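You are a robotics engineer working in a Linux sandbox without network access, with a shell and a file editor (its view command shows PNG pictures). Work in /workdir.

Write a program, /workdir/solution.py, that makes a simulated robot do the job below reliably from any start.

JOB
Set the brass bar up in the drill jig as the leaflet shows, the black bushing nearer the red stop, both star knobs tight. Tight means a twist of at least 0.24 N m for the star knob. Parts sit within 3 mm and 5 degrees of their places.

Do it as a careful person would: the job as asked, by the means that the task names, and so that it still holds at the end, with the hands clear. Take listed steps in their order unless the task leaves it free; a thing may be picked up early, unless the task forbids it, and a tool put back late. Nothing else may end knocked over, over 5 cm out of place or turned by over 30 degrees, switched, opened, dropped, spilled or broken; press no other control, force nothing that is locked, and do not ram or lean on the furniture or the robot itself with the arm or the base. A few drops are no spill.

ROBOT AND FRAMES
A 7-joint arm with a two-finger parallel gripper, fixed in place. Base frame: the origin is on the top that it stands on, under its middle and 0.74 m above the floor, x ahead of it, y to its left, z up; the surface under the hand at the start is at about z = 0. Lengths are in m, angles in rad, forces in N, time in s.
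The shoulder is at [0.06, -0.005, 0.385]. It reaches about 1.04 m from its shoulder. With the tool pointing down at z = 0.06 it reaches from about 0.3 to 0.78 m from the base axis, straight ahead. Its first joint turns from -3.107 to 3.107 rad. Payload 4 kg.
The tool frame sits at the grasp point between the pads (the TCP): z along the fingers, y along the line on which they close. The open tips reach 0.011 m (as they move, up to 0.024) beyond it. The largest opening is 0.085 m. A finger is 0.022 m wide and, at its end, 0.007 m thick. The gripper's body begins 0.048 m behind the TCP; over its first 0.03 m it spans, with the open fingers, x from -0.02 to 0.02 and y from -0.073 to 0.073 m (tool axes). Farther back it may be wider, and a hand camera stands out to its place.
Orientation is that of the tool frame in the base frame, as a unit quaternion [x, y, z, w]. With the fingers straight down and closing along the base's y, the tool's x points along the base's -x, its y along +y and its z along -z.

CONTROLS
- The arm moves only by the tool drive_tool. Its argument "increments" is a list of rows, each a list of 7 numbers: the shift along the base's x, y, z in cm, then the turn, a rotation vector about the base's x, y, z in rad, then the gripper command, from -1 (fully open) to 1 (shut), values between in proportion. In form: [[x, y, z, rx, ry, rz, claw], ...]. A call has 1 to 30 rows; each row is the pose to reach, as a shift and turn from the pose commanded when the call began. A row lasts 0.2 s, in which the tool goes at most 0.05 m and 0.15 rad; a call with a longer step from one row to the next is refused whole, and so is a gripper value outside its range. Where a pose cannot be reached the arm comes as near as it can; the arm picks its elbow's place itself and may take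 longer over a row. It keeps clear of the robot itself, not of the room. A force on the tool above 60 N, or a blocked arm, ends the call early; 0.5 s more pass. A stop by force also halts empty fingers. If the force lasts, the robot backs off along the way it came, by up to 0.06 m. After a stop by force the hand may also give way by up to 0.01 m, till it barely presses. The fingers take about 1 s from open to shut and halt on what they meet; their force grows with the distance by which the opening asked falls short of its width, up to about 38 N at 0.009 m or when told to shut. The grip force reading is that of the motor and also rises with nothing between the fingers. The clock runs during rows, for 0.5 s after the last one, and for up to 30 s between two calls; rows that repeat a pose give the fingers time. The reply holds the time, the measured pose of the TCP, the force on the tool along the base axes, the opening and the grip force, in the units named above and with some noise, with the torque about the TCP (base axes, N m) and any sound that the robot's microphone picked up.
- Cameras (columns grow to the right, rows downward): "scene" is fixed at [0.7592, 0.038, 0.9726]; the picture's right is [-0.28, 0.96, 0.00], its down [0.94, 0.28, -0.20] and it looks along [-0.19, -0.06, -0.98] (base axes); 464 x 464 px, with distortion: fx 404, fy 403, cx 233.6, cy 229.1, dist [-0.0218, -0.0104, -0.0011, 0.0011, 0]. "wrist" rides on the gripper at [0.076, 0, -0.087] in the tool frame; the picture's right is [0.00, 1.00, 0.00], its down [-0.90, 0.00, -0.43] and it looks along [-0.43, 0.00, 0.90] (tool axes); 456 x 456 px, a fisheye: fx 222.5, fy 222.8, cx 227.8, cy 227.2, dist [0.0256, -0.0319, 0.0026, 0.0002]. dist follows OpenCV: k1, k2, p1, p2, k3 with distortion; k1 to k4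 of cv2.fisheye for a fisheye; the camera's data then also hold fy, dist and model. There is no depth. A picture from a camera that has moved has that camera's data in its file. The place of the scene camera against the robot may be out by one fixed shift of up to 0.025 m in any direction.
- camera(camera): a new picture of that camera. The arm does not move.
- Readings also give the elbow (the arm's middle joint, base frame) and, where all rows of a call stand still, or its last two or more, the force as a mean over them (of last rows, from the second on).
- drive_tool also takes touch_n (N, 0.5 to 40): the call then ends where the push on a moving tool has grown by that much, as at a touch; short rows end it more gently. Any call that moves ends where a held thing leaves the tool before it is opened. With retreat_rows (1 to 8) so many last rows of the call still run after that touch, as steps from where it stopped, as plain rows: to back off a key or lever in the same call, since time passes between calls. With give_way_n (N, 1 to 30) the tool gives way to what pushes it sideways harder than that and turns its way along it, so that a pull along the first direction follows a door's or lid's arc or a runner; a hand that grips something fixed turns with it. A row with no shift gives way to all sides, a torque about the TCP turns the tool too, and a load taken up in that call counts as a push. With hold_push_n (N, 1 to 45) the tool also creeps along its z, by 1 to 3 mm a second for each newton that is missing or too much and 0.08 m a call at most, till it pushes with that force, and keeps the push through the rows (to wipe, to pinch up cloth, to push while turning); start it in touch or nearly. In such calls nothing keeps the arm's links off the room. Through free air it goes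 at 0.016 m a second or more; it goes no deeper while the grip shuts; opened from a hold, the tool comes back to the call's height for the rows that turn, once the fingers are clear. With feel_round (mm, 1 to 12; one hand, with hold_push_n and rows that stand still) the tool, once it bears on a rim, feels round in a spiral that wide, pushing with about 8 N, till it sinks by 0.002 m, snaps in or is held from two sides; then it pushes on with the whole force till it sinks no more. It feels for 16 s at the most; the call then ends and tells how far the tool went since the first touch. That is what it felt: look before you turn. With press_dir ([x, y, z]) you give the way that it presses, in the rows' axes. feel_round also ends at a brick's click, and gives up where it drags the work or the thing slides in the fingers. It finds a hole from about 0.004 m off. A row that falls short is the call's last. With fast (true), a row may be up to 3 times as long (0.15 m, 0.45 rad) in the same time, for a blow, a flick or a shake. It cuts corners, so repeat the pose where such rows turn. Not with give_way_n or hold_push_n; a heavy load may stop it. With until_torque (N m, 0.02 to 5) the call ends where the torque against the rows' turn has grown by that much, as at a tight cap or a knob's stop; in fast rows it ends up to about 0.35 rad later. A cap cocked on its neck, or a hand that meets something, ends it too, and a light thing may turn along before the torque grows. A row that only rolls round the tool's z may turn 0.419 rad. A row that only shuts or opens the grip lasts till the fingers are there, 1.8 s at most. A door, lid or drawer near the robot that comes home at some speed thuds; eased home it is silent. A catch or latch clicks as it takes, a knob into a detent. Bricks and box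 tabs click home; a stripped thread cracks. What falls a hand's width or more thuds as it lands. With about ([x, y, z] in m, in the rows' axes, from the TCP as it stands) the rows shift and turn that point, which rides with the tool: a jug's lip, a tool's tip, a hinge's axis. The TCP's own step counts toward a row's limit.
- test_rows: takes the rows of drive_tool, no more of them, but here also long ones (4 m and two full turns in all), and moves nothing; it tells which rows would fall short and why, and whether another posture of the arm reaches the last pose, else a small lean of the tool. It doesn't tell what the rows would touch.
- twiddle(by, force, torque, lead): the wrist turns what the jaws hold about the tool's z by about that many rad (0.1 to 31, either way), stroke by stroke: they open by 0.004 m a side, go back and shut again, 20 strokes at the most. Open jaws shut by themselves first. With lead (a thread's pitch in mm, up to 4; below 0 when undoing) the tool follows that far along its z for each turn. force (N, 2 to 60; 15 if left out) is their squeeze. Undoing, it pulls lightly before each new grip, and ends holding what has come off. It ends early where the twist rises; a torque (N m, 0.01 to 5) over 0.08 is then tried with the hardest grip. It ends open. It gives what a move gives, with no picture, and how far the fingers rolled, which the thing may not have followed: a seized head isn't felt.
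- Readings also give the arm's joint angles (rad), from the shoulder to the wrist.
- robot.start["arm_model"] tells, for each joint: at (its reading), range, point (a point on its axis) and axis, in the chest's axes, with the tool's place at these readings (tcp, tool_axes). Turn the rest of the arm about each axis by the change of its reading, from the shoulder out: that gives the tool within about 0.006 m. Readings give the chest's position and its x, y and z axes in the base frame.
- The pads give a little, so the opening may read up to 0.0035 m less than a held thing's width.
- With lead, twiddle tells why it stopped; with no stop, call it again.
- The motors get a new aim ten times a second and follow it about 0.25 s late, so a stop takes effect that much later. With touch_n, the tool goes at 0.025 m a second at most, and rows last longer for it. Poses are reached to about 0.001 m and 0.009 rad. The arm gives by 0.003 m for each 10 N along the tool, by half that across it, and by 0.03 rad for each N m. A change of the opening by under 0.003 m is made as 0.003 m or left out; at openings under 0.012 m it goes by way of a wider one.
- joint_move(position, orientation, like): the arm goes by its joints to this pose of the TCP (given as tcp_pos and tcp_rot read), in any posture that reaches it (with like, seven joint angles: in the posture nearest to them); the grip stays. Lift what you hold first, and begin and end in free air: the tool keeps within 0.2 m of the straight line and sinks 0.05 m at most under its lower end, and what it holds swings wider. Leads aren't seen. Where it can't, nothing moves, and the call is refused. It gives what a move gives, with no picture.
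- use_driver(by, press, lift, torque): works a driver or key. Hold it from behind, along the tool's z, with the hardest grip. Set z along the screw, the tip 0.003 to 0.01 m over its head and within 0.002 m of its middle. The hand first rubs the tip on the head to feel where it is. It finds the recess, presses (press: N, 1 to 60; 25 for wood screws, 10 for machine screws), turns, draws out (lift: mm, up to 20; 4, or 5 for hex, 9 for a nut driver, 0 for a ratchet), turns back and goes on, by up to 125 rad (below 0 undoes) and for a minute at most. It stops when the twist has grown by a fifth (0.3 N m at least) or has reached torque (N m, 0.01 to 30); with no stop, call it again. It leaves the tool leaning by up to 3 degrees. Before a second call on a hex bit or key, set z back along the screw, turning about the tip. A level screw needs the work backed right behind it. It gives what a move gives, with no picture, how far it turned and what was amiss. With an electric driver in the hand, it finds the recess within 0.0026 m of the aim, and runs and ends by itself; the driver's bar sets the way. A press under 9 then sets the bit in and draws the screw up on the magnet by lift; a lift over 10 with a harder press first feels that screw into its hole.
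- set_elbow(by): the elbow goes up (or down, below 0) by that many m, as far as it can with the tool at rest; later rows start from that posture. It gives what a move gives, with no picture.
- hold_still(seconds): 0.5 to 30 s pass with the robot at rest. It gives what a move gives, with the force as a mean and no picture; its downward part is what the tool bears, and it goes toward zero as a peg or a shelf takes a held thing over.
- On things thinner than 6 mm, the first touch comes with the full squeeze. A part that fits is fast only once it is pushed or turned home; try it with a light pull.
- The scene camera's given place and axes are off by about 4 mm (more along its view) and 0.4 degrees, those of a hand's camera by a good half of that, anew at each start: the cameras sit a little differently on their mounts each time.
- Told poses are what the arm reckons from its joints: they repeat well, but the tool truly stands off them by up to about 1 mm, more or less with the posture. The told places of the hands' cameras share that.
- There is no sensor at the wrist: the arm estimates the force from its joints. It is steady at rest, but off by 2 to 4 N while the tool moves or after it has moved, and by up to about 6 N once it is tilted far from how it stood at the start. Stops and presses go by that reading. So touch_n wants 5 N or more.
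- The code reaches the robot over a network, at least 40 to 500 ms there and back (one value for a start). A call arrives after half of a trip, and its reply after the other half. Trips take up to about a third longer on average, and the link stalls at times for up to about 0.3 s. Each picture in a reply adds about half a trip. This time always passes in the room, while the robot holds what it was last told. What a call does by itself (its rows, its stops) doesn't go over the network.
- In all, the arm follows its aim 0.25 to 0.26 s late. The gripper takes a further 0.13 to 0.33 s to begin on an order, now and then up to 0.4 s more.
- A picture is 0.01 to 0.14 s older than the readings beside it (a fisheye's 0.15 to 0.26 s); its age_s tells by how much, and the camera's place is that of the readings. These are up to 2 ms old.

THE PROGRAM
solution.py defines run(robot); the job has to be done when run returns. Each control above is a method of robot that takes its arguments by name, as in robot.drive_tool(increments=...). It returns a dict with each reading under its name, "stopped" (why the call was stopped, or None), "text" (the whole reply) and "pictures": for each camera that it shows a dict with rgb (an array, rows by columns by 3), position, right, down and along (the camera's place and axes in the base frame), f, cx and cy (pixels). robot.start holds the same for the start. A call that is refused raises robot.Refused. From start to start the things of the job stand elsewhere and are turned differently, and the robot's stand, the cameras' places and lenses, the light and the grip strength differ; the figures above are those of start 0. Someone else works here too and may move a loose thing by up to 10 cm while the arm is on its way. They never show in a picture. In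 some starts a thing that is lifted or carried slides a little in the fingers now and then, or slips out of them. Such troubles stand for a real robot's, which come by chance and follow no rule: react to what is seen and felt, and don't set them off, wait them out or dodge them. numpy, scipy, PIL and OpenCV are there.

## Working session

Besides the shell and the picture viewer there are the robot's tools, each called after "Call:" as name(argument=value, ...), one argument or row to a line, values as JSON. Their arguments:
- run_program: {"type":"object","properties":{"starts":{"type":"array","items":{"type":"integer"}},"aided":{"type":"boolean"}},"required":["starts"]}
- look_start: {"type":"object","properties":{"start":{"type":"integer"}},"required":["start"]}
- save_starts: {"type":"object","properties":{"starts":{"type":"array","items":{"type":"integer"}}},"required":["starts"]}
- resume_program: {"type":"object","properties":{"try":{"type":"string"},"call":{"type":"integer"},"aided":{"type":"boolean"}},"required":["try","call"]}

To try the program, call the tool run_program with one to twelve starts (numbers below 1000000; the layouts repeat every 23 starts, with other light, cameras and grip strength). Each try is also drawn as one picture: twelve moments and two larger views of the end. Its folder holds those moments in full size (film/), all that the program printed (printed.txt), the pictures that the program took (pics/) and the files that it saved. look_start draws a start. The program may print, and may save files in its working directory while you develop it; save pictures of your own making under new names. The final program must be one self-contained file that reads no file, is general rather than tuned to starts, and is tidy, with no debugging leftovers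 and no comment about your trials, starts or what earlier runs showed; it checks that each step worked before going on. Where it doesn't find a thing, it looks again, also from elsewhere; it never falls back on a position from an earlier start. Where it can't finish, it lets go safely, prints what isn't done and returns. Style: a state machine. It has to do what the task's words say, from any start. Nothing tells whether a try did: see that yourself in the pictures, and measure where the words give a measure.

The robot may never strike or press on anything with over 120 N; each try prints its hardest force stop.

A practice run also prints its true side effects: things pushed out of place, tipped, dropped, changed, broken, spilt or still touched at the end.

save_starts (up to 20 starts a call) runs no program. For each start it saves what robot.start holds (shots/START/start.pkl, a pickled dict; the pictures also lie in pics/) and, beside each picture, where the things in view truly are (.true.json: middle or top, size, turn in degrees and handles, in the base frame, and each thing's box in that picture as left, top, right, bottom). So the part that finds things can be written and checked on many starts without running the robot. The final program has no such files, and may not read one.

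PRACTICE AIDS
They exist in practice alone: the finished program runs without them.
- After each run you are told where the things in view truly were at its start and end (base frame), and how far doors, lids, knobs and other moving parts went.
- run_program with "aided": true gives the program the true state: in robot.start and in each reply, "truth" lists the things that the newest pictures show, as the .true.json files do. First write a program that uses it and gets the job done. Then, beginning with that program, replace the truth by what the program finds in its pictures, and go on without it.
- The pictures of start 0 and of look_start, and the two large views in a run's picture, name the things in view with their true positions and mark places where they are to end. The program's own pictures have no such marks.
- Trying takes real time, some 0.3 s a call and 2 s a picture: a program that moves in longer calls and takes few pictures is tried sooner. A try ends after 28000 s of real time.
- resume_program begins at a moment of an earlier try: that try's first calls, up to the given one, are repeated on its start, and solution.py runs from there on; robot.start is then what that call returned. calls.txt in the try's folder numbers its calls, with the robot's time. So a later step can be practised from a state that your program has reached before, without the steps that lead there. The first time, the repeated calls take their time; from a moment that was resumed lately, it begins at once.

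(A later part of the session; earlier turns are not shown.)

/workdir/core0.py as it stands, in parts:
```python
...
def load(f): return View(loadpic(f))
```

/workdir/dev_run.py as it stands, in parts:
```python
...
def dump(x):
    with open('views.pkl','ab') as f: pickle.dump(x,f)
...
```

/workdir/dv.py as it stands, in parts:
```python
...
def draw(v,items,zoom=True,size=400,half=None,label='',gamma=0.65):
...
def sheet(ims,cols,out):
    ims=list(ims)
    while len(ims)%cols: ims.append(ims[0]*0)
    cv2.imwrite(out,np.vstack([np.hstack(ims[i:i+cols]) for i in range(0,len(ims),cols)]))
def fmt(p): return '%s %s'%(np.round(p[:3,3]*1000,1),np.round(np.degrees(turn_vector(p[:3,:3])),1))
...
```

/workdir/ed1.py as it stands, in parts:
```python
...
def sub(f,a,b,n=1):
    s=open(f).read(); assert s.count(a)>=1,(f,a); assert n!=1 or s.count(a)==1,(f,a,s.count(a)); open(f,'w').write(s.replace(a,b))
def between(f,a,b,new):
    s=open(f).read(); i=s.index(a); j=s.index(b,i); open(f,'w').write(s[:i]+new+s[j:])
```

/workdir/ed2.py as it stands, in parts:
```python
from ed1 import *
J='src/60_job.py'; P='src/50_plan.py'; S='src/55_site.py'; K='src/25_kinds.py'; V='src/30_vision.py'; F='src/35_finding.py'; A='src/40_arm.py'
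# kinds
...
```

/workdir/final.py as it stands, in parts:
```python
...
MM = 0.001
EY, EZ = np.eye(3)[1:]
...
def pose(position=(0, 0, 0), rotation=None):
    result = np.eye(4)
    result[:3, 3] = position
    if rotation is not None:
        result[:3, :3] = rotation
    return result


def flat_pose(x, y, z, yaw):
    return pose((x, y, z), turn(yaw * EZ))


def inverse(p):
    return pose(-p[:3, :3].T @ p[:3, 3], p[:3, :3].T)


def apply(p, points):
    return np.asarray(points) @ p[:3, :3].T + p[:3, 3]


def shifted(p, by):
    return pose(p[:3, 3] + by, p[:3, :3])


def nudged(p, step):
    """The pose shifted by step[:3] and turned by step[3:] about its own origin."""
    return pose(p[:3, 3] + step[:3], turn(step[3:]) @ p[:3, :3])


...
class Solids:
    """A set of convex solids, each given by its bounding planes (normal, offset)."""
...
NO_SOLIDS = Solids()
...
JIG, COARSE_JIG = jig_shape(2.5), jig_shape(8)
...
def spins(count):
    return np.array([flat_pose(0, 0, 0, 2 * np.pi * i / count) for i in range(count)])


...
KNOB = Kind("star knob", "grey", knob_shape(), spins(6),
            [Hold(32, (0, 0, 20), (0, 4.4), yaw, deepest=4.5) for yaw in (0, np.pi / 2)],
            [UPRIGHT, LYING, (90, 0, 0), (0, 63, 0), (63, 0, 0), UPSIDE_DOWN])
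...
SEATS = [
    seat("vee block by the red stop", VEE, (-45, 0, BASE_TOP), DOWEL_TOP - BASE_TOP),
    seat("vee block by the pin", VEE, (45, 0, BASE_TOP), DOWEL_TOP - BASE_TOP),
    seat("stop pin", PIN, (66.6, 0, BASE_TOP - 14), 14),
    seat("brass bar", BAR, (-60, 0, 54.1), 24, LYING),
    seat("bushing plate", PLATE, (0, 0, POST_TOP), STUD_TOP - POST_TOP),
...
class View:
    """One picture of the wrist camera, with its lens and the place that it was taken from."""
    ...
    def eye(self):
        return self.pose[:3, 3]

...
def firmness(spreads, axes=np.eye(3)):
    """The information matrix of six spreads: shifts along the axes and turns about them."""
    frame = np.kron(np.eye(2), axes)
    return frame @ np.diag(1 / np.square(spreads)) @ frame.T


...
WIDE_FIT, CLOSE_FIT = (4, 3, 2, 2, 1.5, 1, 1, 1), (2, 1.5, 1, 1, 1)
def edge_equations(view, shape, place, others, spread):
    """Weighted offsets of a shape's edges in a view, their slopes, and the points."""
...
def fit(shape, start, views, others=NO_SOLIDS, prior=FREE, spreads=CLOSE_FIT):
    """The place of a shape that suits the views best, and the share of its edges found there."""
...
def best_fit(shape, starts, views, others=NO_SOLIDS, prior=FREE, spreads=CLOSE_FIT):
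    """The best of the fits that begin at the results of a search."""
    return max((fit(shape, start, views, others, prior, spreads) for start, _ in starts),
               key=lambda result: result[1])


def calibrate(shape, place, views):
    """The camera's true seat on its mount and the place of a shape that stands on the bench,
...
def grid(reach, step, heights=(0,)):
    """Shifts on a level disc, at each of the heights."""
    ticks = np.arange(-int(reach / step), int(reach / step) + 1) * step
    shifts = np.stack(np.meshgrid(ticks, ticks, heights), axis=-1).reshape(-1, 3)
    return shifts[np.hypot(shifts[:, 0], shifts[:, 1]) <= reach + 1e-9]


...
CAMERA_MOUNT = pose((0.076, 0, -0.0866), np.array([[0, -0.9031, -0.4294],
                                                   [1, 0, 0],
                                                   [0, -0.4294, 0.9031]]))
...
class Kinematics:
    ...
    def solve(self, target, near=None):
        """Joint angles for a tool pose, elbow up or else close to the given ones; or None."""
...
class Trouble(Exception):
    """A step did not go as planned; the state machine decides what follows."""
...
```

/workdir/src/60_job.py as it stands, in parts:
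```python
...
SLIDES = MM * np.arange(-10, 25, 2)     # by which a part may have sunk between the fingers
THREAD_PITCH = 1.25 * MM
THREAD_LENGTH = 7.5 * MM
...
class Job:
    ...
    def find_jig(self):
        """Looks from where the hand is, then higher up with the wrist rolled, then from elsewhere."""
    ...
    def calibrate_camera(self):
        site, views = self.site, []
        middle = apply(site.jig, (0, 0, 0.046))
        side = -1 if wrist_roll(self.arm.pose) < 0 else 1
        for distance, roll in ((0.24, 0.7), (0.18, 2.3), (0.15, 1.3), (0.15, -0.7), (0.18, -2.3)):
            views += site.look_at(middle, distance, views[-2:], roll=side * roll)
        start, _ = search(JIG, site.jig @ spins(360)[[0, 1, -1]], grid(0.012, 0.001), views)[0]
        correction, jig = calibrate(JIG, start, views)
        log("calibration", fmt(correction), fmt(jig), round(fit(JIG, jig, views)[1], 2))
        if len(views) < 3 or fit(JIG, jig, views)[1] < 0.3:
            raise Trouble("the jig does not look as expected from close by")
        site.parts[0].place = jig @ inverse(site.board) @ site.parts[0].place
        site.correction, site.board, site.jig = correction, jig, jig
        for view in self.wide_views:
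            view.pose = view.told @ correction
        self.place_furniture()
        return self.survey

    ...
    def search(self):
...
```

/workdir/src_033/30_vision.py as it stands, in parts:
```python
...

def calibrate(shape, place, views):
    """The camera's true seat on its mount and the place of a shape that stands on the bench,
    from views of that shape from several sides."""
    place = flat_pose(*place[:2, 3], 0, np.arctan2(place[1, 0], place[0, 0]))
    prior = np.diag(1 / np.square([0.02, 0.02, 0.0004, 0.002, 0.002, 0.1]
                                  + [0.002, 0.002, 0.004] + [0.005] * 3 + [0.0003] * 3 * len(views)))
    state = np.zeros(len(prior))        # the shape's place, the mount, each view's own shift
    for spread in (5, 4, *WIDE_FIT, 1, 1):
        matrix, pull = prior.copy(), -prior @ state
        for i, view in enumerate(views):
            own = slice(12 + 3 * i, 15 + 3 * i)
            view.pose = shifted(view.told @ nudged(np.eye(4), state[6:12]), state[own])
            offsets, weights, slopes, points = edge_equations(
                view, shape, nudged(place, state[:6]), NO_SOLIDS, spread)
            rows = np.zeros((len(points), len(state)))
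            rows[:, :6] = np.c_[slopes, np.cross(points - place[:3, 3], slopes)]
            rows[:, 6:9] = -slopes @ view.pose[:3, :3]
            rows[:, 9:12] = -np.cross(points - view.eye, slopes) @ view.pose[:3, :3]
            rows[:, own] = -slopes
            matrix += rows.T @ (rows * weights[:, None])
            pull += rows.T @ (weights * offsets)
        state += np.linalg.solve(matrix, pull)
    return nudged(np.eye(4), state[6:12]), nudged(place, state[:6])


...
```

```bash
cd /workdir && tail -75 runs/033_start227/calls.txt | cut -c1-220
```

```text
574 1181.0 s drive_tool
575 1184.2 s drive_tool
576 1185.9 s drive_tool
577 1187.0 s hold_still
578 1187.0 s camera
579 1190.5 s drive_tool
580 1192.2 s drive_tool
581 1195.4 s drive_tool
582 1196.9 s drive_tool
583 1198.0 s hold_still
584 1198.0 s camera
585 1201.4 s drive_tool
586 1203.0 s drive_tool
587 1206.1 s drive_tool
588 1207.7 s drive_tool
589 1208.7 s hold_still
590 1208.8 s camera
591 1212.1 s drive_tool
592 1214.1 s drive_tool
593 1217.2 s drive_tool
594 1219.0 s drive_tool
595 1220.0 s hold_still
596 1220.1 s camera
597 1223.5 s drive_tool
598 1225.2 s drive_tool
599 1228.4 s drive_tool
600 1229.9 s drive_tool
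601 1231.0 s hold_still
602 1231.0 s camera
603 1234.4 s drive_tool
604 1236.3 s drive_tool
605 1239.5 s drive_tool
606 1241.0 s drive_tool
607 1242.1 s hold_still
608 1242.2 s camera
609 1245.5 s drive_tool
610 1247.3 s drive_tool
611 1251.2 s drive_tool
612 1253.7 s drive_tool
613 1254.7 s hold_still
614 1254.8 s camera
615 1258.1 s drive_tool
616 1260.1 s drive_tool
617 1264.1 s drive_tool
618 1265.6 s drive_tool
619 1266.7 s hold_still
620 1266.7 s camera
621 1268.5 s drive_tool
622 1270.2 s drive_tool
623 1274.8 s drive_tool
624 1276.4 s drive_tool
625 1277.4 s hold_still
626 1277.5 s camera
627 1279.1 s drive_tool
628 1280.6 s drive_tool
629 1285.4 s drive_tool
630 1286.9 s drive_tool
631 1288.0 s hold_still
632 1288.0 s camera
633 1289.3 s drive_tool
634 1291.3 s drive_tool
635 1293.3 s drive_tool
636 1296.3 s joint_move
637 1297.4 s hold_still
638 1297.5 s camera
639 1299.2 s joint_move
640 1300.2 s hold_still
641 1300.2 s camera
642 1302.9 s joint_move
643 1304.0 s hold_still
644 1304.0 s camera
645 1317.6 s joint_move
646 1318.7 s hold_still
647 1318.7 s camera
648 1320.4 s drive_tool
```

```bash
cd /workdir && export OMP_NUM_THREADS=1 OPENBLAS_NUM_THREADS=1 && cat > g4.py <<'EOF'
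from dv import *
from PIL import Image
class A: pass
def picview(run,n,corr=np.eye(4),opening=0.085):
    f='runs/%s/pics/%03d_wrist'%(run,n); p=json.load(open(f+'.json')); p['rgb']=np.array(Image.open(f+'.png').convert('RGB'))
    a=A(); axes=Rotation.from_matrix(np.c_[p['right'],p['down'],p['along']]).as_matrix(); a.pose=pose(p['position'],axes)@inverse(CAMERA_MOUNT); a.joints=None; a.opening=opening
    v=View(p,corr,a); v.n=n; return v
def numbers(run): return sorted(int(os.path.basename(f)[:3]) for f in glob.glob('runs/%s/pics/???_wrist.png'%run))
if __name__=='__main__':
    run='034_start218'; N=numbers(run); print(N[:62])
    true=flat_pose(0.405,-0.009,0,np.radians(45)); ims=[]
    for r in range(6):
        V=[picview(run,n) for n in N[1+9*r:10+9*r]]
        jig,share=find_jig(V[0]); print(r,'found',jig is not None and fmt(jig),round(share,2))
        if jig is None: continue
        views=V[4:]
        start,sh=search(JIG, jig @ spins(360)[[0, 1, -1]], grid(0.012, 0.001), views)[0]
        c,j=calibrate(JIG,start,views); print('   start',fmt(start),round(sh,2),'cal',fmt(c),fmt(j),round(fit(JIG,j,views)[1],2),[round(fit(JIG,j,[v])[1],2) for v in views])
        if r in (0,5): ims+=[draw(v,[(JIG,j,NO_SOLIDS)],size=300,label=str(v.n)) for v in views]
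    sheet(ims,5,'o.png')
EOF
python g4.py
```

```text
[0, 2, 7, 11, 15, 19, 23, 27, 32, 36, 38, 43, 47, 51, 55, 59, 65, 71, 75, 77, 82, 86, 89, 93, 96, 100, 105, 108, 111, 116, 119, 122, 126, 129, 135, 141, 144, 146, 151, 154, 158, 161, 165, 168, 172, 176, 178, 183, 186, 189, 193, 196, 202, 207, 210, 214, 217, 220, 223, 226, 230, 234]
0 found [410.5 -10.8  -6.6] [-0.1  0.  45.2] 0.61
   start [411.5  -4.8  -6.6] [-0.1  0.  45.2] 0.26 cal [ 1.3  1.2 -3.5] [ 0.6 -0.4  0. ] [407.1  -6.4   0.2] [-0.1  0.2 45.1] 0.25 [np.float64(0.31), np.float64(0.5), np.float64(0.29), np.float64(0.25), np.float64(0.18)]
1 found [407.2 -14.1  -5.8] [-0.1  0.1 45.3] 0.5
   start [403.2 -12.1  -5.8] [-0.1  0.1 46.3] 0.27 cal [-0.3 -0.8 -6.1] [ 0.4  0.2 -0. ] [404.   -9.8  -0.5] [ 0.1  0.1 45.3] 0.33 [np.float64(0.62), np.float64(0.47), np.float64(0.44), np.float64(0.33), np.float64(0.27)]
2 found [410.4  -4.8  -4.1] [-0.  -0.  45.1] 0.43
   start [410.4  -5.8  -4.1] [-0.  -0.  45.1] 0.28 cal [ 0.8 -0.2 -4.8] [ 0.5 -0.2  0. ] [406.3  -7.4  -0. ] [-0.1  0.2 45.1] 0.28 [np.float64(0.49), np.float64(0.48), np.float64(0.31), np.float64(0.2), np.float64(0.19)]
3 found [407.2 -13.9  -5.6] [-0.   0.1 45.3] 0.53
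   start [402.2 -12.9  -5.6] [-0.   0.1 46.3] 0.27 cal [-0.3 -0.6 -5.2] [0.3 0.2 0.1] [404.3 -10.6  -0.7] [-0.   0.  45.2] 0.33 [np.float64(0.62), np.float64(0.46), np.float64(0.44), np.float64(0.21), np.float64(0.23)]
4 found [410.4  -4.9  -3.8] [-0.   0.  45.1] 0.41
   start [410.4  -5.9  -3.8] [-0.   0.  45.1] 0.28 cal [ 1.  -0.2 -4.9] [ 0.5 -0.2  0. ] [406.3  -7.4  -0. ] [-0.1  0.2 45.1] 0.28 [np.float64(0.49), np.float64(0.49), np.float64(0.32), np.float64(0.21), np.float64(0.19)]
5 found [407.1 -14.1  -5.5] [-0.   0.1 45.3] 0.53
   start [411.1  -5.1  -5.5] [-0.   0.1 44.3] 0.27 cal [ 0.8 -2.6 -2.7] [-0.5 -0.  -0.7] [408.5  -5.5  -0.1] [-0.   0.1 45.4] 0.18 [np.float64(0.19), np.float64(0.15), np.float64(0.2), np.float64(0.21), np.float64(0.49)]
```

Call:
save_starts(
  starts=[218,226,227],
)

```text
shots/218: start.pkl, pics/000_scene.true.json, pics/000_wrist.true.json
shots/226: start.pkl, pics/000_scene.true.json, pics/000_wrist.true.json
shots/227: start.pkl, pics/000_scene.true.json, pics/000_wrist.true.json
```

```bash
cd /workdir && export OMP_NUM_THREADS=1 OPENBLAS_NUM_THREADS=1 && python - <<'EOF'
from dv import *
for s in (218,226,227):
    st=pickle.load(open('shots/%d/start.pkl'%s,'rb')); P=pose(st['tcp_pos'],Rotation.from_quat(st['tcp_rot']).as_matrix())
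    print(s,(apply(P,CAMERA_MOUNT[:3,3])-st['pictures']['wrist']['position'])*1000)
EOF
grep -h "calibration" runs/02[2-9]_start*/log.txt runs/032*/log.txt | cut -d: -f2- | sort -u | head -70
```

```text
218 [ 0.33 -0.78 -0.05]
226 [-1.13 -0.3  -0.05]
227 [-0.47 -1.    0.05]
 calibration [ 0.1 -0.2  4.4] [-0.4  0.2  0.1] [406.   -8.3  -0.3] [-0.  -0.1 45.1] 0.5
 calibration [ 0.2 -0.1  4.1] [-0.4  0.2  0.1] [406.2  -8.3  -0.2] [-0.  -0.1 45.1] 0.51
 calibration [ 0.2 -0.3  0.5] [-0.1 -0.1 -0. ] [308.8 -16.2  -0.3] [  0.1  -0.  -45. ] 0.54
 calibration [ 0.2 -1.1 -2.5] [-0.1  0.3 -0. ] [440.3 -44.5  -0. ] [-0. -0. 45.] 0.47
 calibration [ 0.3 -0.2  4.3] [-0.4  0.2  0.1] [406.2  -8.3  -0.2] [-0.  -0.1 45.1] 0.51
 calibration [ 0.3 -0.7  0.8] [-0.2  0.1 -0.1] [ 278.7 -342.9   -0.4] [-0.   0.1 -0.1] 0.51
 calibration [ 0.3 -1.1 -1.5] [-0.   0.2  0.3] [440.3 -44.6  -0. ] [-0.1 -0.1 45.1] 0.51
 calibration [ 0.4 -0.6  0.8] [-0.1  0.1 -0.1] [ 278.7 -342.9   -0.4] [-0.   0.  -0.1] 0.5
 calibration [ 0.4 -0.9  0.8] [-0.2  0.1 -0. ] [ 278.6 -342.8   -0.4] [ 0.   0.1 -0.2] 0.52
 calibration [ 0.6 -3.4 -4.6] [-0.2 -0.  -0. ] [ 279.5 -343.2   -0.2] [-0.1  0.1  0. ] 0.52
 calibration [ 0.8  0.3 -3.3] [-0.3  0.   0.1] [ 279.7 -343.    -0.4] [-0.1  0.  -0.2] 0.42
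 calibration [ 1.   0.7 -0.4] [-0.1  0.2  0.3] [ 279.9 -343.3   -0.3] [-0.1 -0.  -0. ] 0.54
 calibration [ 1.1  0.5 -2. ] [-0.2  0.2 -0.3] [ 278.7 -343.5   -0.4] [-0.1  0.2 -0.1] 0.5
 calibration [ 1.4  0.3 -1.8] [-0.1  0.3 -0.1] [440.9 -44.3  -0.1] [-0.  -0.1 45.1] 0.51
 calibration [ 1.6  0.9 -2.8] [-0.2  0.3  0.4] [ 279.9 -343.1   -0.2] [ 0.  -0.  -0.1] 0.52
 calibration [ 1.6  1.6 -5.6] [-0.2 -0.1 -0. ] [440.4 -43.8  -0.1] [-0.   0.  45.2] 0.47
 calibration [ 1.8 -0.8  5.7] [-0.   0.1  0.2] [309.1 -16.   -0.6] [ -0.    0.1 -45. ] 0.52
 calibration [ 2.   0.3 -5.1] [-0.3  0.2 -0. ] [ 279.7 -342.6   -0.3] [ 0.   0.1 -0.1] 0.5
 calibration [ 2.  -0.2 -1.9] [-0.1 -0.1  0. ] [369.2  25.9  -0.1] [ 0.   0.1 45. ] 0.48
 calibration [ 2.1 -0.9  2.8] [ 0.1  0.2 -0.3] [404.1  -7.7   0.1] [ 0.1  0.  45.4] 0.36
 calibration [ 2.4 -3.   0.3] [-0.2  0.   0.1] [406.  -80.3  -0.3] [-0.1 -0.  45.2] 0.5
 calibration [ 2.8  0.1 -4.1] [-0.1  0.1  0.2] [334.5 -79.9  -0.1] [-0.1 -0.  45.1] 0.41
 calibration [-0.1  0.1 -4.9] [0.  0.1 0. ] [ 280.3 -342.5    0.1] [ 0.1 -0.1  0.1] 0.53
 calibration [-0.1  0.7  0. ] [-0.5 -0.1  0. ] [369.8  26.2  -0.3] [-0. -0. 45.] 0.43
 calibration [-0.1  1.1 -0. ] [-0.4  0.2  0.3] [ 279.8 -343.6   -0.2] [-0.1  0.1 -0.1] 0.46
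 calibration [-0.1  1.3  3. ] [-0.2  0.1 -0.1] [404.6  -9.2  -0.1] [-0.   0.1 44.9] 0.49
 calibration [-0.1  1.4  3. ] [-0.2  0.2 -0.1] [404.6  -9.2  -0.1] [-0.   0.1 45. ] 0.5
 calibration [-0.3 -0.1 -4.1] [0.  0.2 0.1] [404.5  -8.7  -0.1] [ 0.   0.1 44.9] 0.47
 calibration [-0.5 -1.   3. ] [-0.3 -0.2  0.2] [404.6  -8.5  -0.2] [-0. -0. 45.] 0.39
 calibration [-0.6  0.2  2.1] [-0.  -0.1  0.1] [440.  -44.2  -0. ] [ 0.1  0.  45. ] 0.49
 calibration [-0.6 -0.9 -1.2] [-0.2 -0.1 -0.3] [440.4 -44.9  -0.1] [-0.1  0.  45. ] 0.52
 calibration [-0.7  0.   4.2] [-0.3 -0.   0.1] [ 279.9 -343.1   -0.3] [-0.1 -0.  -0.1] 0.51
 calibration [-0.7 -0.4 -2.2] [-0.1  0.2  0.2] [343.2 279.7  -0.1] [-0.1  0.1 89.9] 0.52
 calibration [-0.7 -1.4  0.3] [-0.1 -0.   0.1] [ 229.3 -343.1   -0.2] [-0. -0.  0.] 0.48
 calibration [-0.9  0.3 -1.6] [-0.3 -0.   0.1] [ 279.6 -342.6   -0.2] [ 0.1  0.  -0. ] 0.51
 calibration [-0.9  0.4 -1.5] [-0.2 -0.   0.2] [ 279.6 -342.7   -0.2] [ 0.1  0.  -0.1] 0.51
 calibration [-0.9 -0.6 -0.8] [-0.   0.1  0.2] [ 281.4 -338.8   -0.4] [0.1 0.  0. ] 0.24
 calibration [-1.2  1.3 -4. ] [-0.2  0.2 -0.2] [440.1 -44.7  -0.1] [-0.  -0.  45.1] 0.52
 calibration [-1.2 -0.3 -1.8] [-0.2  0.1 -0.2] [ 279.9 -243.6   -0.4] [-0.1  0.  -0. ] 0.5
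 calibration [-1.3  0.2  2.4] [-0.3 -0.1 -0.1] [ 279.7 -243.1   -0.5] [-0.  -0.   0.1] 0.49
 calibration [-1.4  0.4  2.9] [ 0.  -0.   0.2] [342.9 279.9   0.1] [-0.  -0.  89.9] 0.55
 calibration [-1.4  0.4  3.1] [ 0.  -0.1  0.2] [342.8 279.9  -0.1] [-0.   0.  89.9] 0.55
 calibration [-1.4 -0.3 -1.7] [-0.2  0.1 -0.3] [ 280.  -243.5   -0.4] [-0.1  0.  -0. ] 0.5
 calibration [-1.4 -0.7  0.3] [-0.3 -0.1  0.3] [ 280.4 -342.5   -0.1] [ 0.1 -0.  -0.1] 0.46
 calibration [-1.4 -1.4  0.6] [-0.3  0.   0.2] [404.5  -8.9  -0. ] [ 0.   0.  44.9] 0.52
 calibration [-1.5  2.7  1.1] [ 0.   0.2 -0.1] [369.6  26.9  -0.2] [ 0.  -0.  45.1] 0.52
 calibration [-1.6 -0.6  0.4] [-0.3 -0.1  0.2] [ 280.5 -342.5   -0.2] [ 0.1 -0.  -0.1] 0.45
 calibration [-1.7  2.3  3.7] [-0.   0.2  0.1] [ 280.2 -342.     0.1] [ 0.1  0.1 -0.2] 0.53
 calibration [-2.1 -0.4 -2.5] [-0.3  0.3 -0.2] [308.8 -16.1  -0.4] [  0.    0.  -44.9] 0.5
 calibration [-2.5  0.6 -3.1] [ 0.  -0.  -0.2] [ 279.2 -343.1   -0.2] [ 0.   0.  -0.1] 0.49
 calibration [-2.5  0.7 -3. ] [ 0.1 -0.1 -0.1] [ 279.2 -343.    -0.2] [ 0.   0.  -0.1] 0.49
 calibration [-2.7  0.1 -3. ] [-0.1 -0.1  0. ] [404.5 -79.6  -0.2] [ 0.1  0.1 45.1] 0.45
 calibration [1.7 1.1 0.1] [-0.4 -0.1  0.1] [404.9  -8.9  -0.3] [-0.1  0.1 45. ] 0.54
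 calibration [1.7 1.1 0.8] [-0.1 -0.1  0.1] [439.8 -44.9   0. ] [-0.   0.1 45. ] 0.51
```

```bash
cd /workdir && export OMP_NUM_THREADS=1 OPENBLAS_NUM_THREADS=1 && cat > g5.py <<'EOF'
from g4 import *
sets=[]; seen=set()
def pack(v): return dict(image=np.clip(v.image+0.5,0,255).astype(np.uint8),told=v.told,pose=v.told,focal=v.focal,centre=v.centre,lens=v.lens,hand=v.hand.solids)
for run in sorted(glob.glob('runs/02[2-9]_start*')+glob.glob('runs/03[34]_start*'),reverse=True):
    s=int(run.split('start')[1]); name=run[5:]
    if s in seen: continue
    if os.path.exists(run+'/views.pkl'):
        f=open(run+'/views.pkl','rb'); V=[]
        while f.peek(1):
            e=pickle.load(f)
            if e.get('state')=='calibrate_camera': V.append(e)
            if e.get('state')=='survey' or len(V)==5: break
        if len(V)<3: continue
        sets.append((name,V[0]['jig'],[{k:e[k] for k in ('image','told','pose','focal','centre','lens','hand')} for e in V])); seen.add(s)
    elif os.path.exists(run+'/pics'):
        N=numbers(name)
        for r in range(6 if s==218 else 1):
            V=[picview(name,n) for n in N[1+9*r:10+9*r]]
            jig,share=find_jig(V[0])
            if share<0.3: print(name,'first view fails'); continue
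            sets.append((name+'/%d'%r,jig,[pack(v) for v in V[4:]])); seen.add(s)
pickle.dump(sets,open('cal.pkl','wb')); print(len(sets))
EOF
timeout 570 python g5.py
```

```text
034_start214 first view fails
024_start125 first view fails
024_start118 first view fails
84
```

```bash
cd /workdir && export OMP_NUM_THREADS=1 OPENBLAS_NUM_THREADS=1 && cat > g6.py <<'EOF'
from dv import *
sets=pickle.load(open('cal.pkl','rb'))
def unpack(e):
    v=View.__new__(View); v.__dict__.update(e); v.image=v.image.astype(np.float32); v.hand=Solids(v.hand); v.pose=v.told; return v
def cal2(shape, place, views, mount):
    prior = np.diag(1 / np.square([0.02, 0.02, 0.0004, 0.002, 0.002, 0.1]
                                  + [0.002, 0.002, 0.004] + [0.005] * 3 + [0.0003] * 3 * len(views)))
    state = np.zeros(len(prior)); state[6:9]=mount
    for spread in (5, 4, *WIDE_FIT, 1, 1):
        matrix, pull = prior.copy(), -prior @ state
        for i, view in enumerate(views):
            own = slice(12 + 3 * i, 15 + 3 * i)
            view.pose = shifted(view.told @ nudged(np.eye(4), state[6:12]), state[own])
            offsets, weights, slopes, points = edge_equations(view, shape, nudged(place, state[:6]), NO_SOLIDS, spread)
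            rows = np.zeros((len(points), len(state)))
            rows[:, :6] = np.c_[slopes, np.cross(points - place[:3, 3], slopes)]
            rows[:, 6:9] = -slopes @ view.pose[:3, :3]
            rows[:, 9:12] = -np.cross(points - view.eye, slopes) @ view.pose[:3, :3]
            rows[:, own] = -slopes
            matrix += rows.T @ (rows * weights[:, None]); pull += rows.T @ (weights * offsets)
        state += np.linalg.solve(matrix, pull)
    return nudged(np.eye(4), state[6:12]), nudged(place, state[:6])
if __name__=='__main__':
  for name,jig,E in sets:
    if len(sys.argv)>1 and not any(a in name for a in sys.argv[1:]): continue
    V=[unpack(e) for e in E]; t=time.process_time()
    start,_=search(JIG, jig @ spins(360)[[0, 1, -1]], grid(0.012, 0.001), V)[0]
    c,j=calibrate(JIG,start,V); s0=fit(JIG,j,V)[1]; t=time.process_time()-t
    flat=flat_pose(*jig[:2,3],0,np.arctan2(jig[1,0],jig[0,0])); R=[]
    for d in (-8,-4,0,4,8):
        m=d*MM*EZ
        for v in V: v.pose=v.told@pose(m)
        st,sup=search(JIG, flat @ spins(360)[[0, 1, -1]], grid(0.012, 0.001), V)[0]
        c2,j2=cal2(JIG,st,V,m); R.append((fit(JIG,j2,V)[1],sup,c2,j2))
    b=max(R,key=lambda r:r[0])
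    print(name,'old %.2f'%s0,'new',np.round([r[0] for r in R],2),'best',fmt(b[2]),'dj',np.round((b[3]-j)[:2,3]*1000,1),'t %.1f'%t,flush=True)
EOF
timeout 570 python g6.py > g6.out; cat g6.out
```

```text
034_start218/0 old 0.25 new [0.51 0.51 0.23 0.25 0.19] best [ 0.4 -2.5 -7.3] [0.2 0.1 0.2] dj [-2.3 -2.2] t 1.3
034_start218/1 old 0.33 new [0.52 0.52 0.31 0.2  0.15] best [ 0.3 -2.4 -7.2] [0.2 0.1 0.2] dj [0.8 1.3] t 1.2
034_start218/2 old 0.28 new [0.5  0.39 0.28 0.21 0.17] best [ 0.3 -2.4 -7.2] [0.2 0.2 0.2] dj [-1.4 -1.1] t 1.2
034_start218/3 old 0.33 new [0.52 0.51 0.32 0.2  0.14] best [ 0.4 -2.5 -7.3] [0.2 0.1 0.2] dj [0.5 2. ] t 1.2
034_start218/4 old 0.28 new [0.51 0.46 0.44 0.18 0.16] best [ 0.4 -2.5 -7.4] [0.2 0.1 0.2] dj [-1.5 -1.2] t 1.2
034_start218/5 old 0.18 new [0.52 0.52 0.32 0.2  0.16] best [ 0.5 -2.4 -7.2] [0.2 0.1 0.2] dj [-3.8 -3.1] t 1.2
034_start217/0 old 0.54 new [0.54 0.54 0.54 0.54 0.54] best [ 1.9 -0.7 -3.3] [-0.2 -0.1  0.2] dj [-0. -0.] t 1.2
034_start216/0 old 0.45 new [0.45 0.45 0.45 0.45 0.45] best [-0.4 -0.3 -5.8] [-0.2  0.4 -0.1] dj [ 0. -0.] t 1.2
034_start215/0 old 0.51 new [0.28 0.51 0.51 0.51 0.52] best [1.9 1.2 0.7] [-0.3  0.1  0.1] dj [-0. -0.] t 1.2
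034_start213/0 old 0.52 new [0.52 0.52 0.52 0.44 0.19] best [-0.4 -0.7 -5.9] [-0.2 -0.2 -0.2] dj [-0. -0.] t 1.2
034_start212/0 old 0.52 new [0.48 0.52 0.52 0.52 0.52] best [ 1.9 -1.5  3.2] [-0.3  0.1 -0.1] dj [-0.  0.] t 1.2
034_start211/0 old 0.51 new [0.51 0.51 0.51 0.51 0.51] best [-0.1  0.4 -4.5] [-0.2  0.4  0.1] dj [ 0. -0.] t 1.2
034_start210/0 old 0.48 new [0.48 0.48 0.48 0.48 0.48] best [-0.1 -2.2  3.5] [-0.2  0.  -0. ] dj [-0. -0.] t 1.3
034_start209/0 old 0.49 new [0.49 0.49 0.49 0.49 0.49] best [0.3 0.7 4.9] [-0.  -0.   0.1] dj [0. 0.] t 1.2
034_start208/0 old 0.51 new [0.51 0.51 0.51 0.51 0.29] best [-1.6  0.4 -3.5] [-0.2 -0.2  0. ] dj [0. 0.] t 1.2
034_start207/0 old 0.46 new [0.46 0.46 0.46 0.46 0.46] best [-0.5 -0.3 -3. ] [-0.   0.2  0.2] dj [-0. -0.] t 1.2
033_start229/0 old 0.50 new [0.37 0.5  0.5  0.5  0.46] best [ 1.7  0.8 -2.3] [0.1 0.3 0.2] dj [0. 0.] t 1.2
033_start228/0 old 0.52 new [0.52 0.52 0.52 0.52 0.52] best [-0.8 -0.2 -2. ] [-0.2  0.2 -0.1] dj [-0. -0.] t 1.3
033_start227/0 old 0.53 new [0.53 0.53 0.53 0.53 0.53] best [1.2 0.1 3. ] [-0.1 -0.1  0.2] dj [0. 0.] t 1.2
033_start226/0 old 0.52 new [0.52 0.52 0.52 0.52 0.52] best [ 0.6  0.1 -0.9] [-0.4  0.   0.2] dj [-0.  0.] t 1.2
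033_start225/0 old 0.50 new [0.49 0.5  0.5  0.5  0.5 ] best [ 2.4 -0.4  2. ] [-0.4  0.1 -0.2] dj [-0. -0.] t 1.2
033_start224/0 old 0.49 new [0.49 0.49 0.49 0.49 0.43] best [ 1.4 -0.6 -1.8] [-0.1  0.2 -0.1] dj [-0.  0.] t 1.2
033_start223/0 old 0.49 new [0.31 0.49 0.49 0.49 0.48] best [ 1.6  2.7 -0.4] [-0.2 -0.  -0. ] dj [-0. -0.] t 1.2
033_start222/0 old 0.51 new [0.38 0.5  0.51 0.51 0.51] best [ 1.3  1.1 -1. ] [-0.3  0.3  0.1] dj [-0.1 -0. ] t 1.2
033_start221/0 old 0.51 new [0.51 0.51 0.51 0.51 0.51] best [-1.   2.  -2.9] [-0.1  0.  -0. ] dj [0. 0.] t 1.2
033_start220/0 old 0.53 new [0.53 0.54 0.53 0.54 0.54] best [-0.7 -1.   0.2] [-0.1  0.2 -0.1] dj [-0.  0.] t 1.2
033_start219/0 old 0.54 new [0.54 0.54 0.54 0.54 0.49] best [-0.  -1.4 -2. ] [-0.3  0.   0.2] dj [ 0. -0.] t 1.2
033_start205/0 old 0.51 new [0.51 0.51 0.51 0.52 0.52] best [1.6 1.1 0.6] [-0.1 -0.   0.1] dj [-0.  0.] t 1.2
029_start204 old 0.52 new [0.52 0.52 0.52 0.52 0.52] best [ 1.8 -0.8  5.7] [-0.   0.1  0.2] dj [ 0. -0.] t 1.2
029_start200 old 0.48 new [0.48 0.48 0.48 0.48 0.42] best [ 2.  -0.2 -1.9] [-0.1 -0.1  0. ] dj [-0. -0.] t 1.2
029_start197 old 0.51 new [0.51 0.51 0.51 0.51 0.51] best [-0.9  0.3 -1.6] [-0.3 -0.   0.1] dj [ 0. -0.] t 1.2
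029_start196 old 0.53 new [0.53 0.53 0.53 0.53 0.53] best [-0.1  0.1 -4.9] [0.  0.1 0. ] dj [ 0. -0.] t 1.3
029_start195 old 0.49 new [0.43 0.48 0.49 0.49 0.49] best [-0.1  1.3  3. ] [-0.2  0.1 -0.1] dj [-0. -0.] t 1.2
029_start194 old 0.51 new [0.4  0.51 0.51 0.51 0.51] best [-0.7  0.   4.2] [-0.3 -0.   0.1] dj [-0.  0.] t 1.2
029_start175 old 0.50 new [0.5 0.5 0.5 0.5 0.5] best [-1.4 -0.3 -1.7] [-0.2  0.1 -0.3] dj [-0.  0.] t 1.2
029_start160 old 0.51 new [0.51 0.51 0.51 0.51 0.51] best [ 0.2 -0.1  4. ] [-0.4  0.2  0.2] dj [0. 0.] t 1.2
029_start157 old 0.50 new [0.51 0.51 0.5  0.5  0.5 ] best [ 0.3 -0.7  0.8] [-0.2  0.1 -0.1] dj [ 0. -0.] t 1.2
028_start193/0 old 0.52 new [0.47 0.52 0.52 0.52 0.52] best [-0.3  0.8  2.8] [-0.2  0.   0.2] dj [0. 0.] t 1.2
028_start192/0 old 0.48 new [0.48 0.48 0.48 0.48 0.48] best [ 0.5 -1.7  0. ] [ 0. -0. -0.] dj [-0.  0.] t 1.2
028_start191/0 old 0.49 new [0.49 0.49 0.49 0.49 0.48] best [ 0.8 -0.1 -3.8] [-0.3  0.   0. ] dj [-0.  0.] t 1.2
028_start190/0 old 0.47 new [0.3  0.47 0.47 0.47 0.47] best [-1.3  0.4  4.8] [-0.3  0.3  0. ] dj [0. 0.] t 1.2
028_start189/0 old 0.53 new [0.52 0.52 0.53 0.53 0.53] best [-0.6 -1.7  2.7] [-0.   0.3  0.2] dj [ 0. -0.] t 1.2
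028_start188/0 old 0.53 new [0.53 0.53 0.53 0.53 0.53] best [0.1 2.2 0.4] [-0.   0.1 -0. ] dj [ 0. -0.] t 1.2
028_start187/0 old 0.53 new [0.29 0.53 0.53 0.53 0.53] best [0.9 1.8 2.7] [-0.2 -0.2 -0.2] dj [-0.  0.] t 1.2
028_start186/0 old 0.48 new [0.48 0.48 0.48 0.48 0.48] best [0.4 1.1 0.2] [ 0.2  0.2 -0. ] dj [-0. -0.] t 1.2
028_start185/0 old 0.50 new [0.5  0.5  0.5  0.51 0.51] best [-2.4 -1.2  6.6] [-0.1  0.1  0.3] dj [-0. -0.] t 1.2
028_start184/0 old 0.52 new [0.31 0.51 0.52 0.52 0.52] best [-1.   1.7  1.6] [-0.2  0.  -0. ] dj [-0. -0.] t 1.2
027_start177 old 0.43 new [0.25 0.43 0.43 0.43 0.43] best [-0.1  0.7  0. ] [-0.5 -0.1  0. ] dj [0. 0.] t 1.2
027_start156 old 0.49 new [0.49 0.49 0.49 0.49 0.35] best [-2.5  0.6 -3.1] [ 0.  -0.  -0.2] dj [ 0. -0.] t 1.2
026_start174 old 0.50 new [0.5  0.5  0.5  0.49 0.47] best [ 2.   0.3 -5.1] [-0.3  0.2 -0. ] dj [ 0. -0.] t 1.2
026_start159 old 0.49 new [0.49 0.49 0.49 0.49 0.49] best [-0.6  0.2  2.1] [-0.  -0.1  0. ] dj [-0.  0.] t 1.2
026_start158 old 0.50 new [0.5  0.5  0.5  0.5  0.23] best [-2.1 -0.4 -2.5] [-0.3  0.3 -0.2] dj [-0. -0.] t 1.2
026_start155 old 0.36 new [0.14 0.26 0.36 0.47 0.47] best [ 2.6 -0.6  3.9] [ 0.   0.1 -0.1] dj [ 0.9 -1.1] t 1.2
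026_start154 old 0.52 new [0.3  0.52 0.52 0.52 0.52] best [-1.5  2.7  1.1] [ 0.   0.2 -0.1] dj [0. 0.] t 1.2
026_start153 old 0.47 new [0.47 0.47 0.47 0.47 0.47] best [ 1.6  1.6 -5.6] [-0.2 -0.1 -0. ] dj [-0.  0.] t 1.2
026_start152 old 0.49 new [0.49 0.49 0.49 0.49 0.49] best [-1.3  0.2  2.4] [-0.3 -0.1 -0.1] dj [0. 0.] t 1.2
025_start151 old 0.53 new [0.37 0.53 0.53 0.53 0.53] best [-1.7  2.3  3.7] [-0.   0.2  0.1] dj [-0.  0.] t 1.2
025_start150 old 0.50 new [0.5  0.5  0.5  0.5  0.42] best [ 1.1  0.4 -2. ] [-0.2  0.2 -0.4] dj [ 0. -0.] t 1.2
025_start149 old 0.54 new [0.24 0.54 0.54 0.54 0.54] best [1.7 1.1 0.1] [-0.4 -0.1  0.1] dj [0. 0.] t 1.2
025_start147 old 0.47 new [0.47 0.47 0.47 0.47 0.47] best [ 0.2 -1.1 -2.5] [-0.1  0.3 -0. ] dj [-0. -0.] t 1.2
025_start146 old 0.52 new [0.51 0.52 0.52 0.52 0.51] best [-1.2  1.3 -4. ] [-0.2  0.2 -0.2] dj [-0. -0.] t 1.2
025_start142 old 0.54 new [0.54 0.54 0.54 0.54 0.54] best [ 0.2 -0.3  0.5] [-0.1 -0.1 -0. ] dj [ 0. -0.] t 1.2
025_start141 old 0.52 new [0.52 0.52 0.52 0.52 0.52] best [-0.7 -0.4 -2.2] [-0.1  0.2  0.2] dj [ 0. -0.] t 1.2
025_start139 old 0.50 new [0.5  0.5  0.5  0.5  0.49] best [ 2.4 -3.   0.3] [-0.2  0.   0.1] dj [ 0. -0.] t 1.2
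025_start138 old 0.51 new [0.51 0.51 0.51 0.51 0.51] best [ 0.3 -1.1 -1.5] [-0.   0.2  0.3] dj [-0. -0.] t 1.2
024_start124/0 old 0.50 new [0.5  0.5  0.5  0.5  0.48] best [-1.1 -0.9 -2.8] [-0.5  0.1  0.2] dj [-0. -0.] t 1.2
024_start123/0 old 0.50 new [0.5 0.5 0.5 0.5 0.5] best [-0.3 -2.4  2. ] [-0.4  0.1 -0.1] dj [-0. -0.] t 1.2
024_start122/0 old 0.48 new [0.48 0.48 0.48 0.48 0.48] best [-0.7 -1.3  0.2] [-0.1 -0.   0.1] dj [-0.  0.] t 1.2
024_start121/0 old 0.42 new [0.42 0.42 0.42 0.42 0.42] best [ 0.8  0.4 -3.4] [-0.3  0.   0.1] dj [-0. -0.] t 1.2
024_start120/0 old 0.41 new [0.35 0.41 0.41 0.41 0.41] best [ 2.8  0.2 -4.2] [-0.1  0.1  0.2] dj [ 0. -0.] t 1.2
024_start119/0 old 0.54 new [0.54 0.54 0.54 0.54 0.49] best [ 1.9 -0.9 -3.4] [-0.1  0.4 -0.1] dj [-0.  0.] t 1.2
024_start117/0 old 0.45 new [0.45 0.45 0.45 0.45 0.45] best [-2.7  0.1 -2.9] [-0.1 -0.1  0. ] dj [-0. -0.] t 1.2
024_start116/0 old 0.49 new [0.49 0.49 0.49 0.49 0.49] best [ 0.8  0.4 -3. ] [-0.2  0.1  0.2] dj [-0. -0.] t 1.2
024_start115/0 old 0.44 new [0.44 0.44 0.44 0.44 0.44] best [-0.9  1.5  1.5] [0.  0.4 0.3] dj [-0. -0.] t 1.2
023_start45/0 old 0.52 new [0.52 0.52 0.52 0.52 0.51] best [-1.3 -1.4  0.6] [-0.3 -0.   0.2] dj [0. 0.] t 1.2
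023_start41/0 old 0.45 new [0.53 0.52 0.44 0.36 0.16] best [ 0.7 -3.6 -4.4] [-0.2 -0.   0. ] dj [ 0.1 -0.6] t 1.2
023_start40/0 old 0.47 new [0.47 0.47 0.47 0.46 0.29] best [-0.3 -0.  -4.1] [0.  0.2 0.1] dj [-0. -0.] t 1.2
023_start38/0 old 0.52 new [0.52 0.52 0.52 0.52 0.52] best [-0.6 -0.9 -1.2] [-0.2 -0.1 -0.3] dj [-0. -0.] t 1.2
023_start35/0 old 0.45 new [0.45 0.45 0.45 0.45 0.46] best [-1.4 -0.8  0.3] [-0.3 -0.1  0.3] dj [-0.  0.] t 1.2
023_start26/0 old 0.55 new [0.55 0.55 0.55 0.55 0.55] best [-1.4  0.4  3. ] [ 0.  -0.1  0.2] dj [0. 0.] t 1.2
022_start8/0 old 0.51 new [0.51 0.51 0.51 0.51 0.51] best [ 1.3  0.2 -1.6] [-0.1  0.3 -0.1] dj [-0. -0.] t 1.2
022_start36/0 old 0.46 new [0.46 0.46 0.46 0.46 0.46] best [-0.1  1.1 -0.1] [-0.4  0.2  0.3] dj [-0.  0.] t 1.2
022_start33/0 old 0.54 new [0.54 0.54 0.54 0.54 0.54] best [ 1.   0.6 -0.2] [-0.1  0.2  0.3] dj [-0. -0.] t 1.2
022_start22/0 old 0.50 new [0.5 0.5 0.5 0.5 0.5] best [-1.4 -0.8  2.2] [-0.2 -0.   0.1] dj [-0.  0.] t 1.2
```

```bash
cd /workdir && export OMP_NUM_THREADS=1 OPENBLAS_NUM_THREADS=1 && python - <<'EOF'
from ed1 import *
sub('src/30_vision.py','''def calibrate(shape, place, views):
    """The camera's true seat on its mount and the place of a shape that stands on the bench,
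    from views of that shape from several sides."""
    place = flat_pose(*place[:2, 3], 0, np.arctan2(place[1, 0], place[0, 0]))
''','''def calibrate(shape, rough, views, depth):
    """The camera's true seat on its mount, and the place and edge share of a shape on the bench,
    from views from several sides. The depth is a guess at how far it is off along its view."""
    for view in views:
        view.pose = view.told @ pose(depth * EZ)
    rough = flat_pose(*rough[:2, 3], 0, np.arctan2(rough[1, 0], rough[0, 0]))
    place, _ = search(shape, rough @ spins(360)[[0, 1, -1]], grid(0.012, 0.001), views)[0]
''')
sub('src/30_vision.py','''each view's own shift
''','''each view's own shift
    state[6:9] = depth * EZ
''')
sub('src/30_vision.py','''    return nudged(np.eye(4), state[6:12]), nudged(place, state[:6])
''','''    place = nudged(place, state[:6])
    return nudged(np.eye(4), state[6:12]), place, fit(shape, place, views)[1]
''')
between('src/60_job.py','        start, _ = search(JIG, site.jig @ spins(360)','            raise Trouble("the jig does not look as expected','''        correction, jig, share = max((calibrate(JIG, site.jig, views, depth) for depth in MOUNT_DEPTHS),
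                                     key=lambda result: result[2])
        log("calibration", fmt(correction), fmt(jig), round(share, 2))
        if len(views) < 3 or share < 0.3:
''')
sub('src/60_job.py','''THREAD_PITCH =''','''MOUNT_DEPTHS = MM * np.arange(-8, 9, 4)     # by which the camera may be off along its view
THREAD_PITCH =''')
EOF
cat > g7.py <<'EOF'
from g6 import *
for name,jig,E in sets:
    if not any(a in name for a in ('218','155','start41','217','185')): continue
    V=[unpack(e) for e in E]
    c,j,s=max((calibrate(JIG,jig,V,d) for d in MOUNT_DEPTHS),key=lambda r:r[2]); print(name,fmt(c),fmt(j),round(s,2))
EOF
python g7.py
python - <<'EOF'
import glob
for run in sorted(glob.glob('runs/03[34]_start*')):
    C=[(l.split()[3],float(l.split()[1])) for l in open(run+'/calls.txt') if l[0].isdigit()]
    names=''.join({'drive_tool':'d','hold_still':'h','camera':'c'}.get(n,'j') for n,_ in C); out=[]
    import re
    for m in re.finditer(r'(ddddhc){8,}',names):
        out.append([round(C[i+2][1]-C[i+1][1],1) for i in range(m.start(),m.end(),6)][-6:])
    print(run[5:],*out)
EOF
```

```text
034_start218/0 [ 0.4 -2.5 -7.3] [0.2 0.1 0.2] [404.8  -8.7  -0.3] [-0.1  0.  45.1] 0.51
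034_start218/1 [ 0.3 -2.4 -7.2] [0.2 0.1 0.2] [404.8  -8.5  -0.5] [-0.1  0.1 45. ] 0.52
034_start218/2 [ 0.3 -2.4 -7.2] [0.2 0.2 0.2] [404.9  -8.5  -0.2] [-0.1  0.  45.1] 0.5
034_start218/3 [ 0.4 -2.5 -7.3] [0.2 0.1 0.2] [404.8  -8.6  -0.3] [-0.1  0.1 45.1] 0.52
034_start218/4 [ 0.4 -2.5 -7.4] [0.2 0.1 0.2] [404.8  -8.6  -0.2] [-0.1  0.  45. ] 0.51
034_start218/5 [ 0.5 -2.4 -7.2] [0.2 0.1 0.2] [404.8  -8.6  -0.4] [-0.1  0.1 45. ] 0.52
034_start217/0 [ 1.9 -0.7 -3.3] [-0.2 -0.1  0.2] [ 279.4 -343.3    0.1] [ 0.  -0.1 -0.2] 0.54
028_start185/0 [-2.4 -1.2  6.6] [-0.1  0.1  0.3] [405.9 -80.9  -0.4] [-0.1 -0.1 44.9] 0.51
026_start155 [ 2.6 -0.6  3.9] [ 0.   0.1 -0.1] [405.   -8.8  -0.2] [ 0.   0.  45.1] 0.47
023_start41/0 [ 0.7 -3.6 -4.4] [-0.2 -0.   0. ] [ 280.  -343.9   -0.1] [-0.1  0.   0. ] 0.53
033_start205 [4.8, 4.9, 6.9, 7.2, 6.6, 3.8] [4.8, 4.8, 6.4, 6.8, 7.4, 3.9]
033_start219 [4.6, 4.6, 5.8, 6.6, 3.7, 1.3] [4.6, 4.6, 6.9, 6.6, 3.3, 1.0]
033_start220 [4.7, 4.7, 4.7, 4.8, 5.9, 1.4] [5.1, 4.7, 4.7, 5.9, 3.2, 2.3]
033_start221 [4.6, 4.7, 5.1, 4.6, 6.7, 1.2] [4.6, 4.6, 4.7, 5.6, 2.3, 2.8]
033_start222 [4.6, 4.6, 5.9, 7.0, 1.1, 1.2] [4.7, 4.7, 4.7, 4.7, 5.4, 4.3]
033_start223 [4.6, 4.6, 5.8, 6.9, 5.1, 4.2] [4.6, 4.6, 6.1, 7.4, 3.6, 2.5]
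033_start224 [4.6, 4.6, 6.5, 7.3, 3.7, 4.0] [4.6, 4.6, 6.6, 7.4, 4.5, 2.8]
033_start225 [4.6, 4.5, 4.6, 4.6, 4.6, 3.9] [4.6, 4.6, 4.6, 4.6, 4.5, 4.2]
033_start226 [4.6, 4.6, 4.6, 4.6, 4.5, 3.1] [4.6, 4.6, 4.6, 4.6, 5.4, 4.2]
033_start227 [4.6, 4.5, 4.6, 4.6, 4.6, 4.6] [3.2, 3.2, 3.9, 4.0, 4.6, 4.8]
033_start228 [4.7, 4.8, 4.7, 4.8, 4.8, 4.4] [4.7, 4.8, 4.8, 4.7, 5.0, 4.2]
033_start229 [4.7, 4.7, 4.7, 6.2, 2.5, 2.6] [4.7, 4.7, 5.4, 5.4, 5.9, 1.3]
034_start207 [4.6, 6.1, 6.2, 7.3, 6.7, 3.5] [4.9, 5.4, 5.8, 5.8, 3.2, 2.3]
034_start208 [4.7, 4.7, 6.3, 7.5, 2.9, 4.3] [4.7, 4.7, 4.7, 5.1, 4.8, 3.9]
034_start209 [4.8, 4.8, 6.4, 4.8, 5.1, 4.6] [4.7, 4.7, 4.7, 4.7, 4.7, 4.2]
034_start210 [5.1, 4.8, 6.8, 4.8, 6.4, 1.6] [5.5, 4.7, 4.7, 4.7, 4.7, 4.0]
034_start211 [4.7, 4.7, 4.7, 4.6, 4.6, 5.0] [3.3, 3.3, 3.8, 4.1, 6.0, 5.4]
034_start212 [4.6, 4.6, 4.6, 5.4, 5.9, 6.5] [4.6, 4.6, 6.2, 7.0, 3.9, 4.0]
034_start213 [4.8, 4.7, 5.6, 7.9, 2.7, 4.8] [4.7, 4.8, 6.1, 7.3, 2.9, 4.3]
034_start214 [5.0, 4.9, 5.7, 6.9, 3.3, 2.7] [4.8, 4.9, 7.0, 7.9, 4.1, 5.1]
034_start215 [4.6, 4.6, 7.0, 7.0, 2.1, 4.4] [4.6, 4.6, 6.6, 7.4, 3.6, 3.2]
034_start216 [4.6, 5.0, 7.0, 6.9, 2.2, 2.4] [4.6, 4.6, 5.3, 6.5, 3.4, 2.7]
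034_start217 [4.7, 4.6, 4.7, 4.7, 4.7, 3.8] [4.7, 4.7, 4.7, 5.4, 7.1, 1.4]
034_start218 [4.9, 5.8, 6.4, 6.8, 3.6, 2.9] [4.8, 4.8, 6.0, 7.6, 1.7, 1.4]
```

```bash
cd /workdir && export OMP_NUM_THREADS=1 OPENBLAS_NUM_THREADS=1 && cat > g8.py <<'EOF'
from g4 import *
import re
for s,(x,y,a) in ((227,(309,-16,-45)),(226,(280,-344,0)),(221,(280,-243,0))):
    run='033_start%d'%s; jig=flat_pose(x/1000,y/1000,0,np.radians(a))
    C=[l.split()[3] for l in open('runs/%s/calls.txt'%run) if l[0].isdigit()]
    names=''.join({'drive_tool':'d','hold_still':'h','camera':'c'}.get(n,'j') for n in C)
    N=numbers(run); cams=[i for i,n in enumerate(C) if n=='camera']; assert len(cams)==len(N)-1,(len(cams),len(N))
    corr=[calibrate(JIG,jig,[picview(run,n) for n in N[5:10]],0)][0][0]
    for m,seat in zip(re.finditer(r'(ddddhc){8,}',names),SEATS[7:]):
        out=[]
        for i in [c for c in cams if m.start()-3<=c<m.end()]:
            v=picview(run,N[1+cams.index(i)],corr,0.045); home=jig@seat.place
            st=search(KNOB.shape,home@spins(72)[:12],grid(0.002,0.001,np.arange(0,0.009,0.001)),[v])
            p,sh=best_fit(KNOB.shape,st[:4],[v],NO_SOLIDS,firmness([0.001,0.001,0.001,0.002,0.002,0.2]))
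            out.append(round(-(np.degrees(np.arctan2(p[1,0],p[0,0]))-a)%60))
        print(s,seat.name,out)
EOF
python g8.py
```

```text
227 first star knob [10, 47, 18, 47, 18, 49, 21, 48, 20, 49, 20, 49, 20, 50, 21, 34]
227 second star knob [50, 41, 11, 40, 10, 39, 10, 39, 9, 41, 9, 39, 8, 39, 9, 38, 9, 40, 10, 37, 9, 40, 10, 42, 9, 13, 16, 19]
226 first star knob [1, 35, 5, 35, 6, 36, 5, 35, 6, 36, 6, 37, 6, 36, 7, 36, 15]
226 second star knob [60, 35, 7, 36, 5, 35, 5, 35, 5, 34, 3, 35, 4, 34, 3, 24]
221 first star knob [35, 35, 5, 34, 5, 35, 4, 34, 5, 34, 3, 36, 5, 35, 5, 24, 27]
221 second star knob [53, 36, 5, 36, 5, 35, 5, 35, 5, 35, 5, 35, 5, 35, 5, 25, 26, 27]
```

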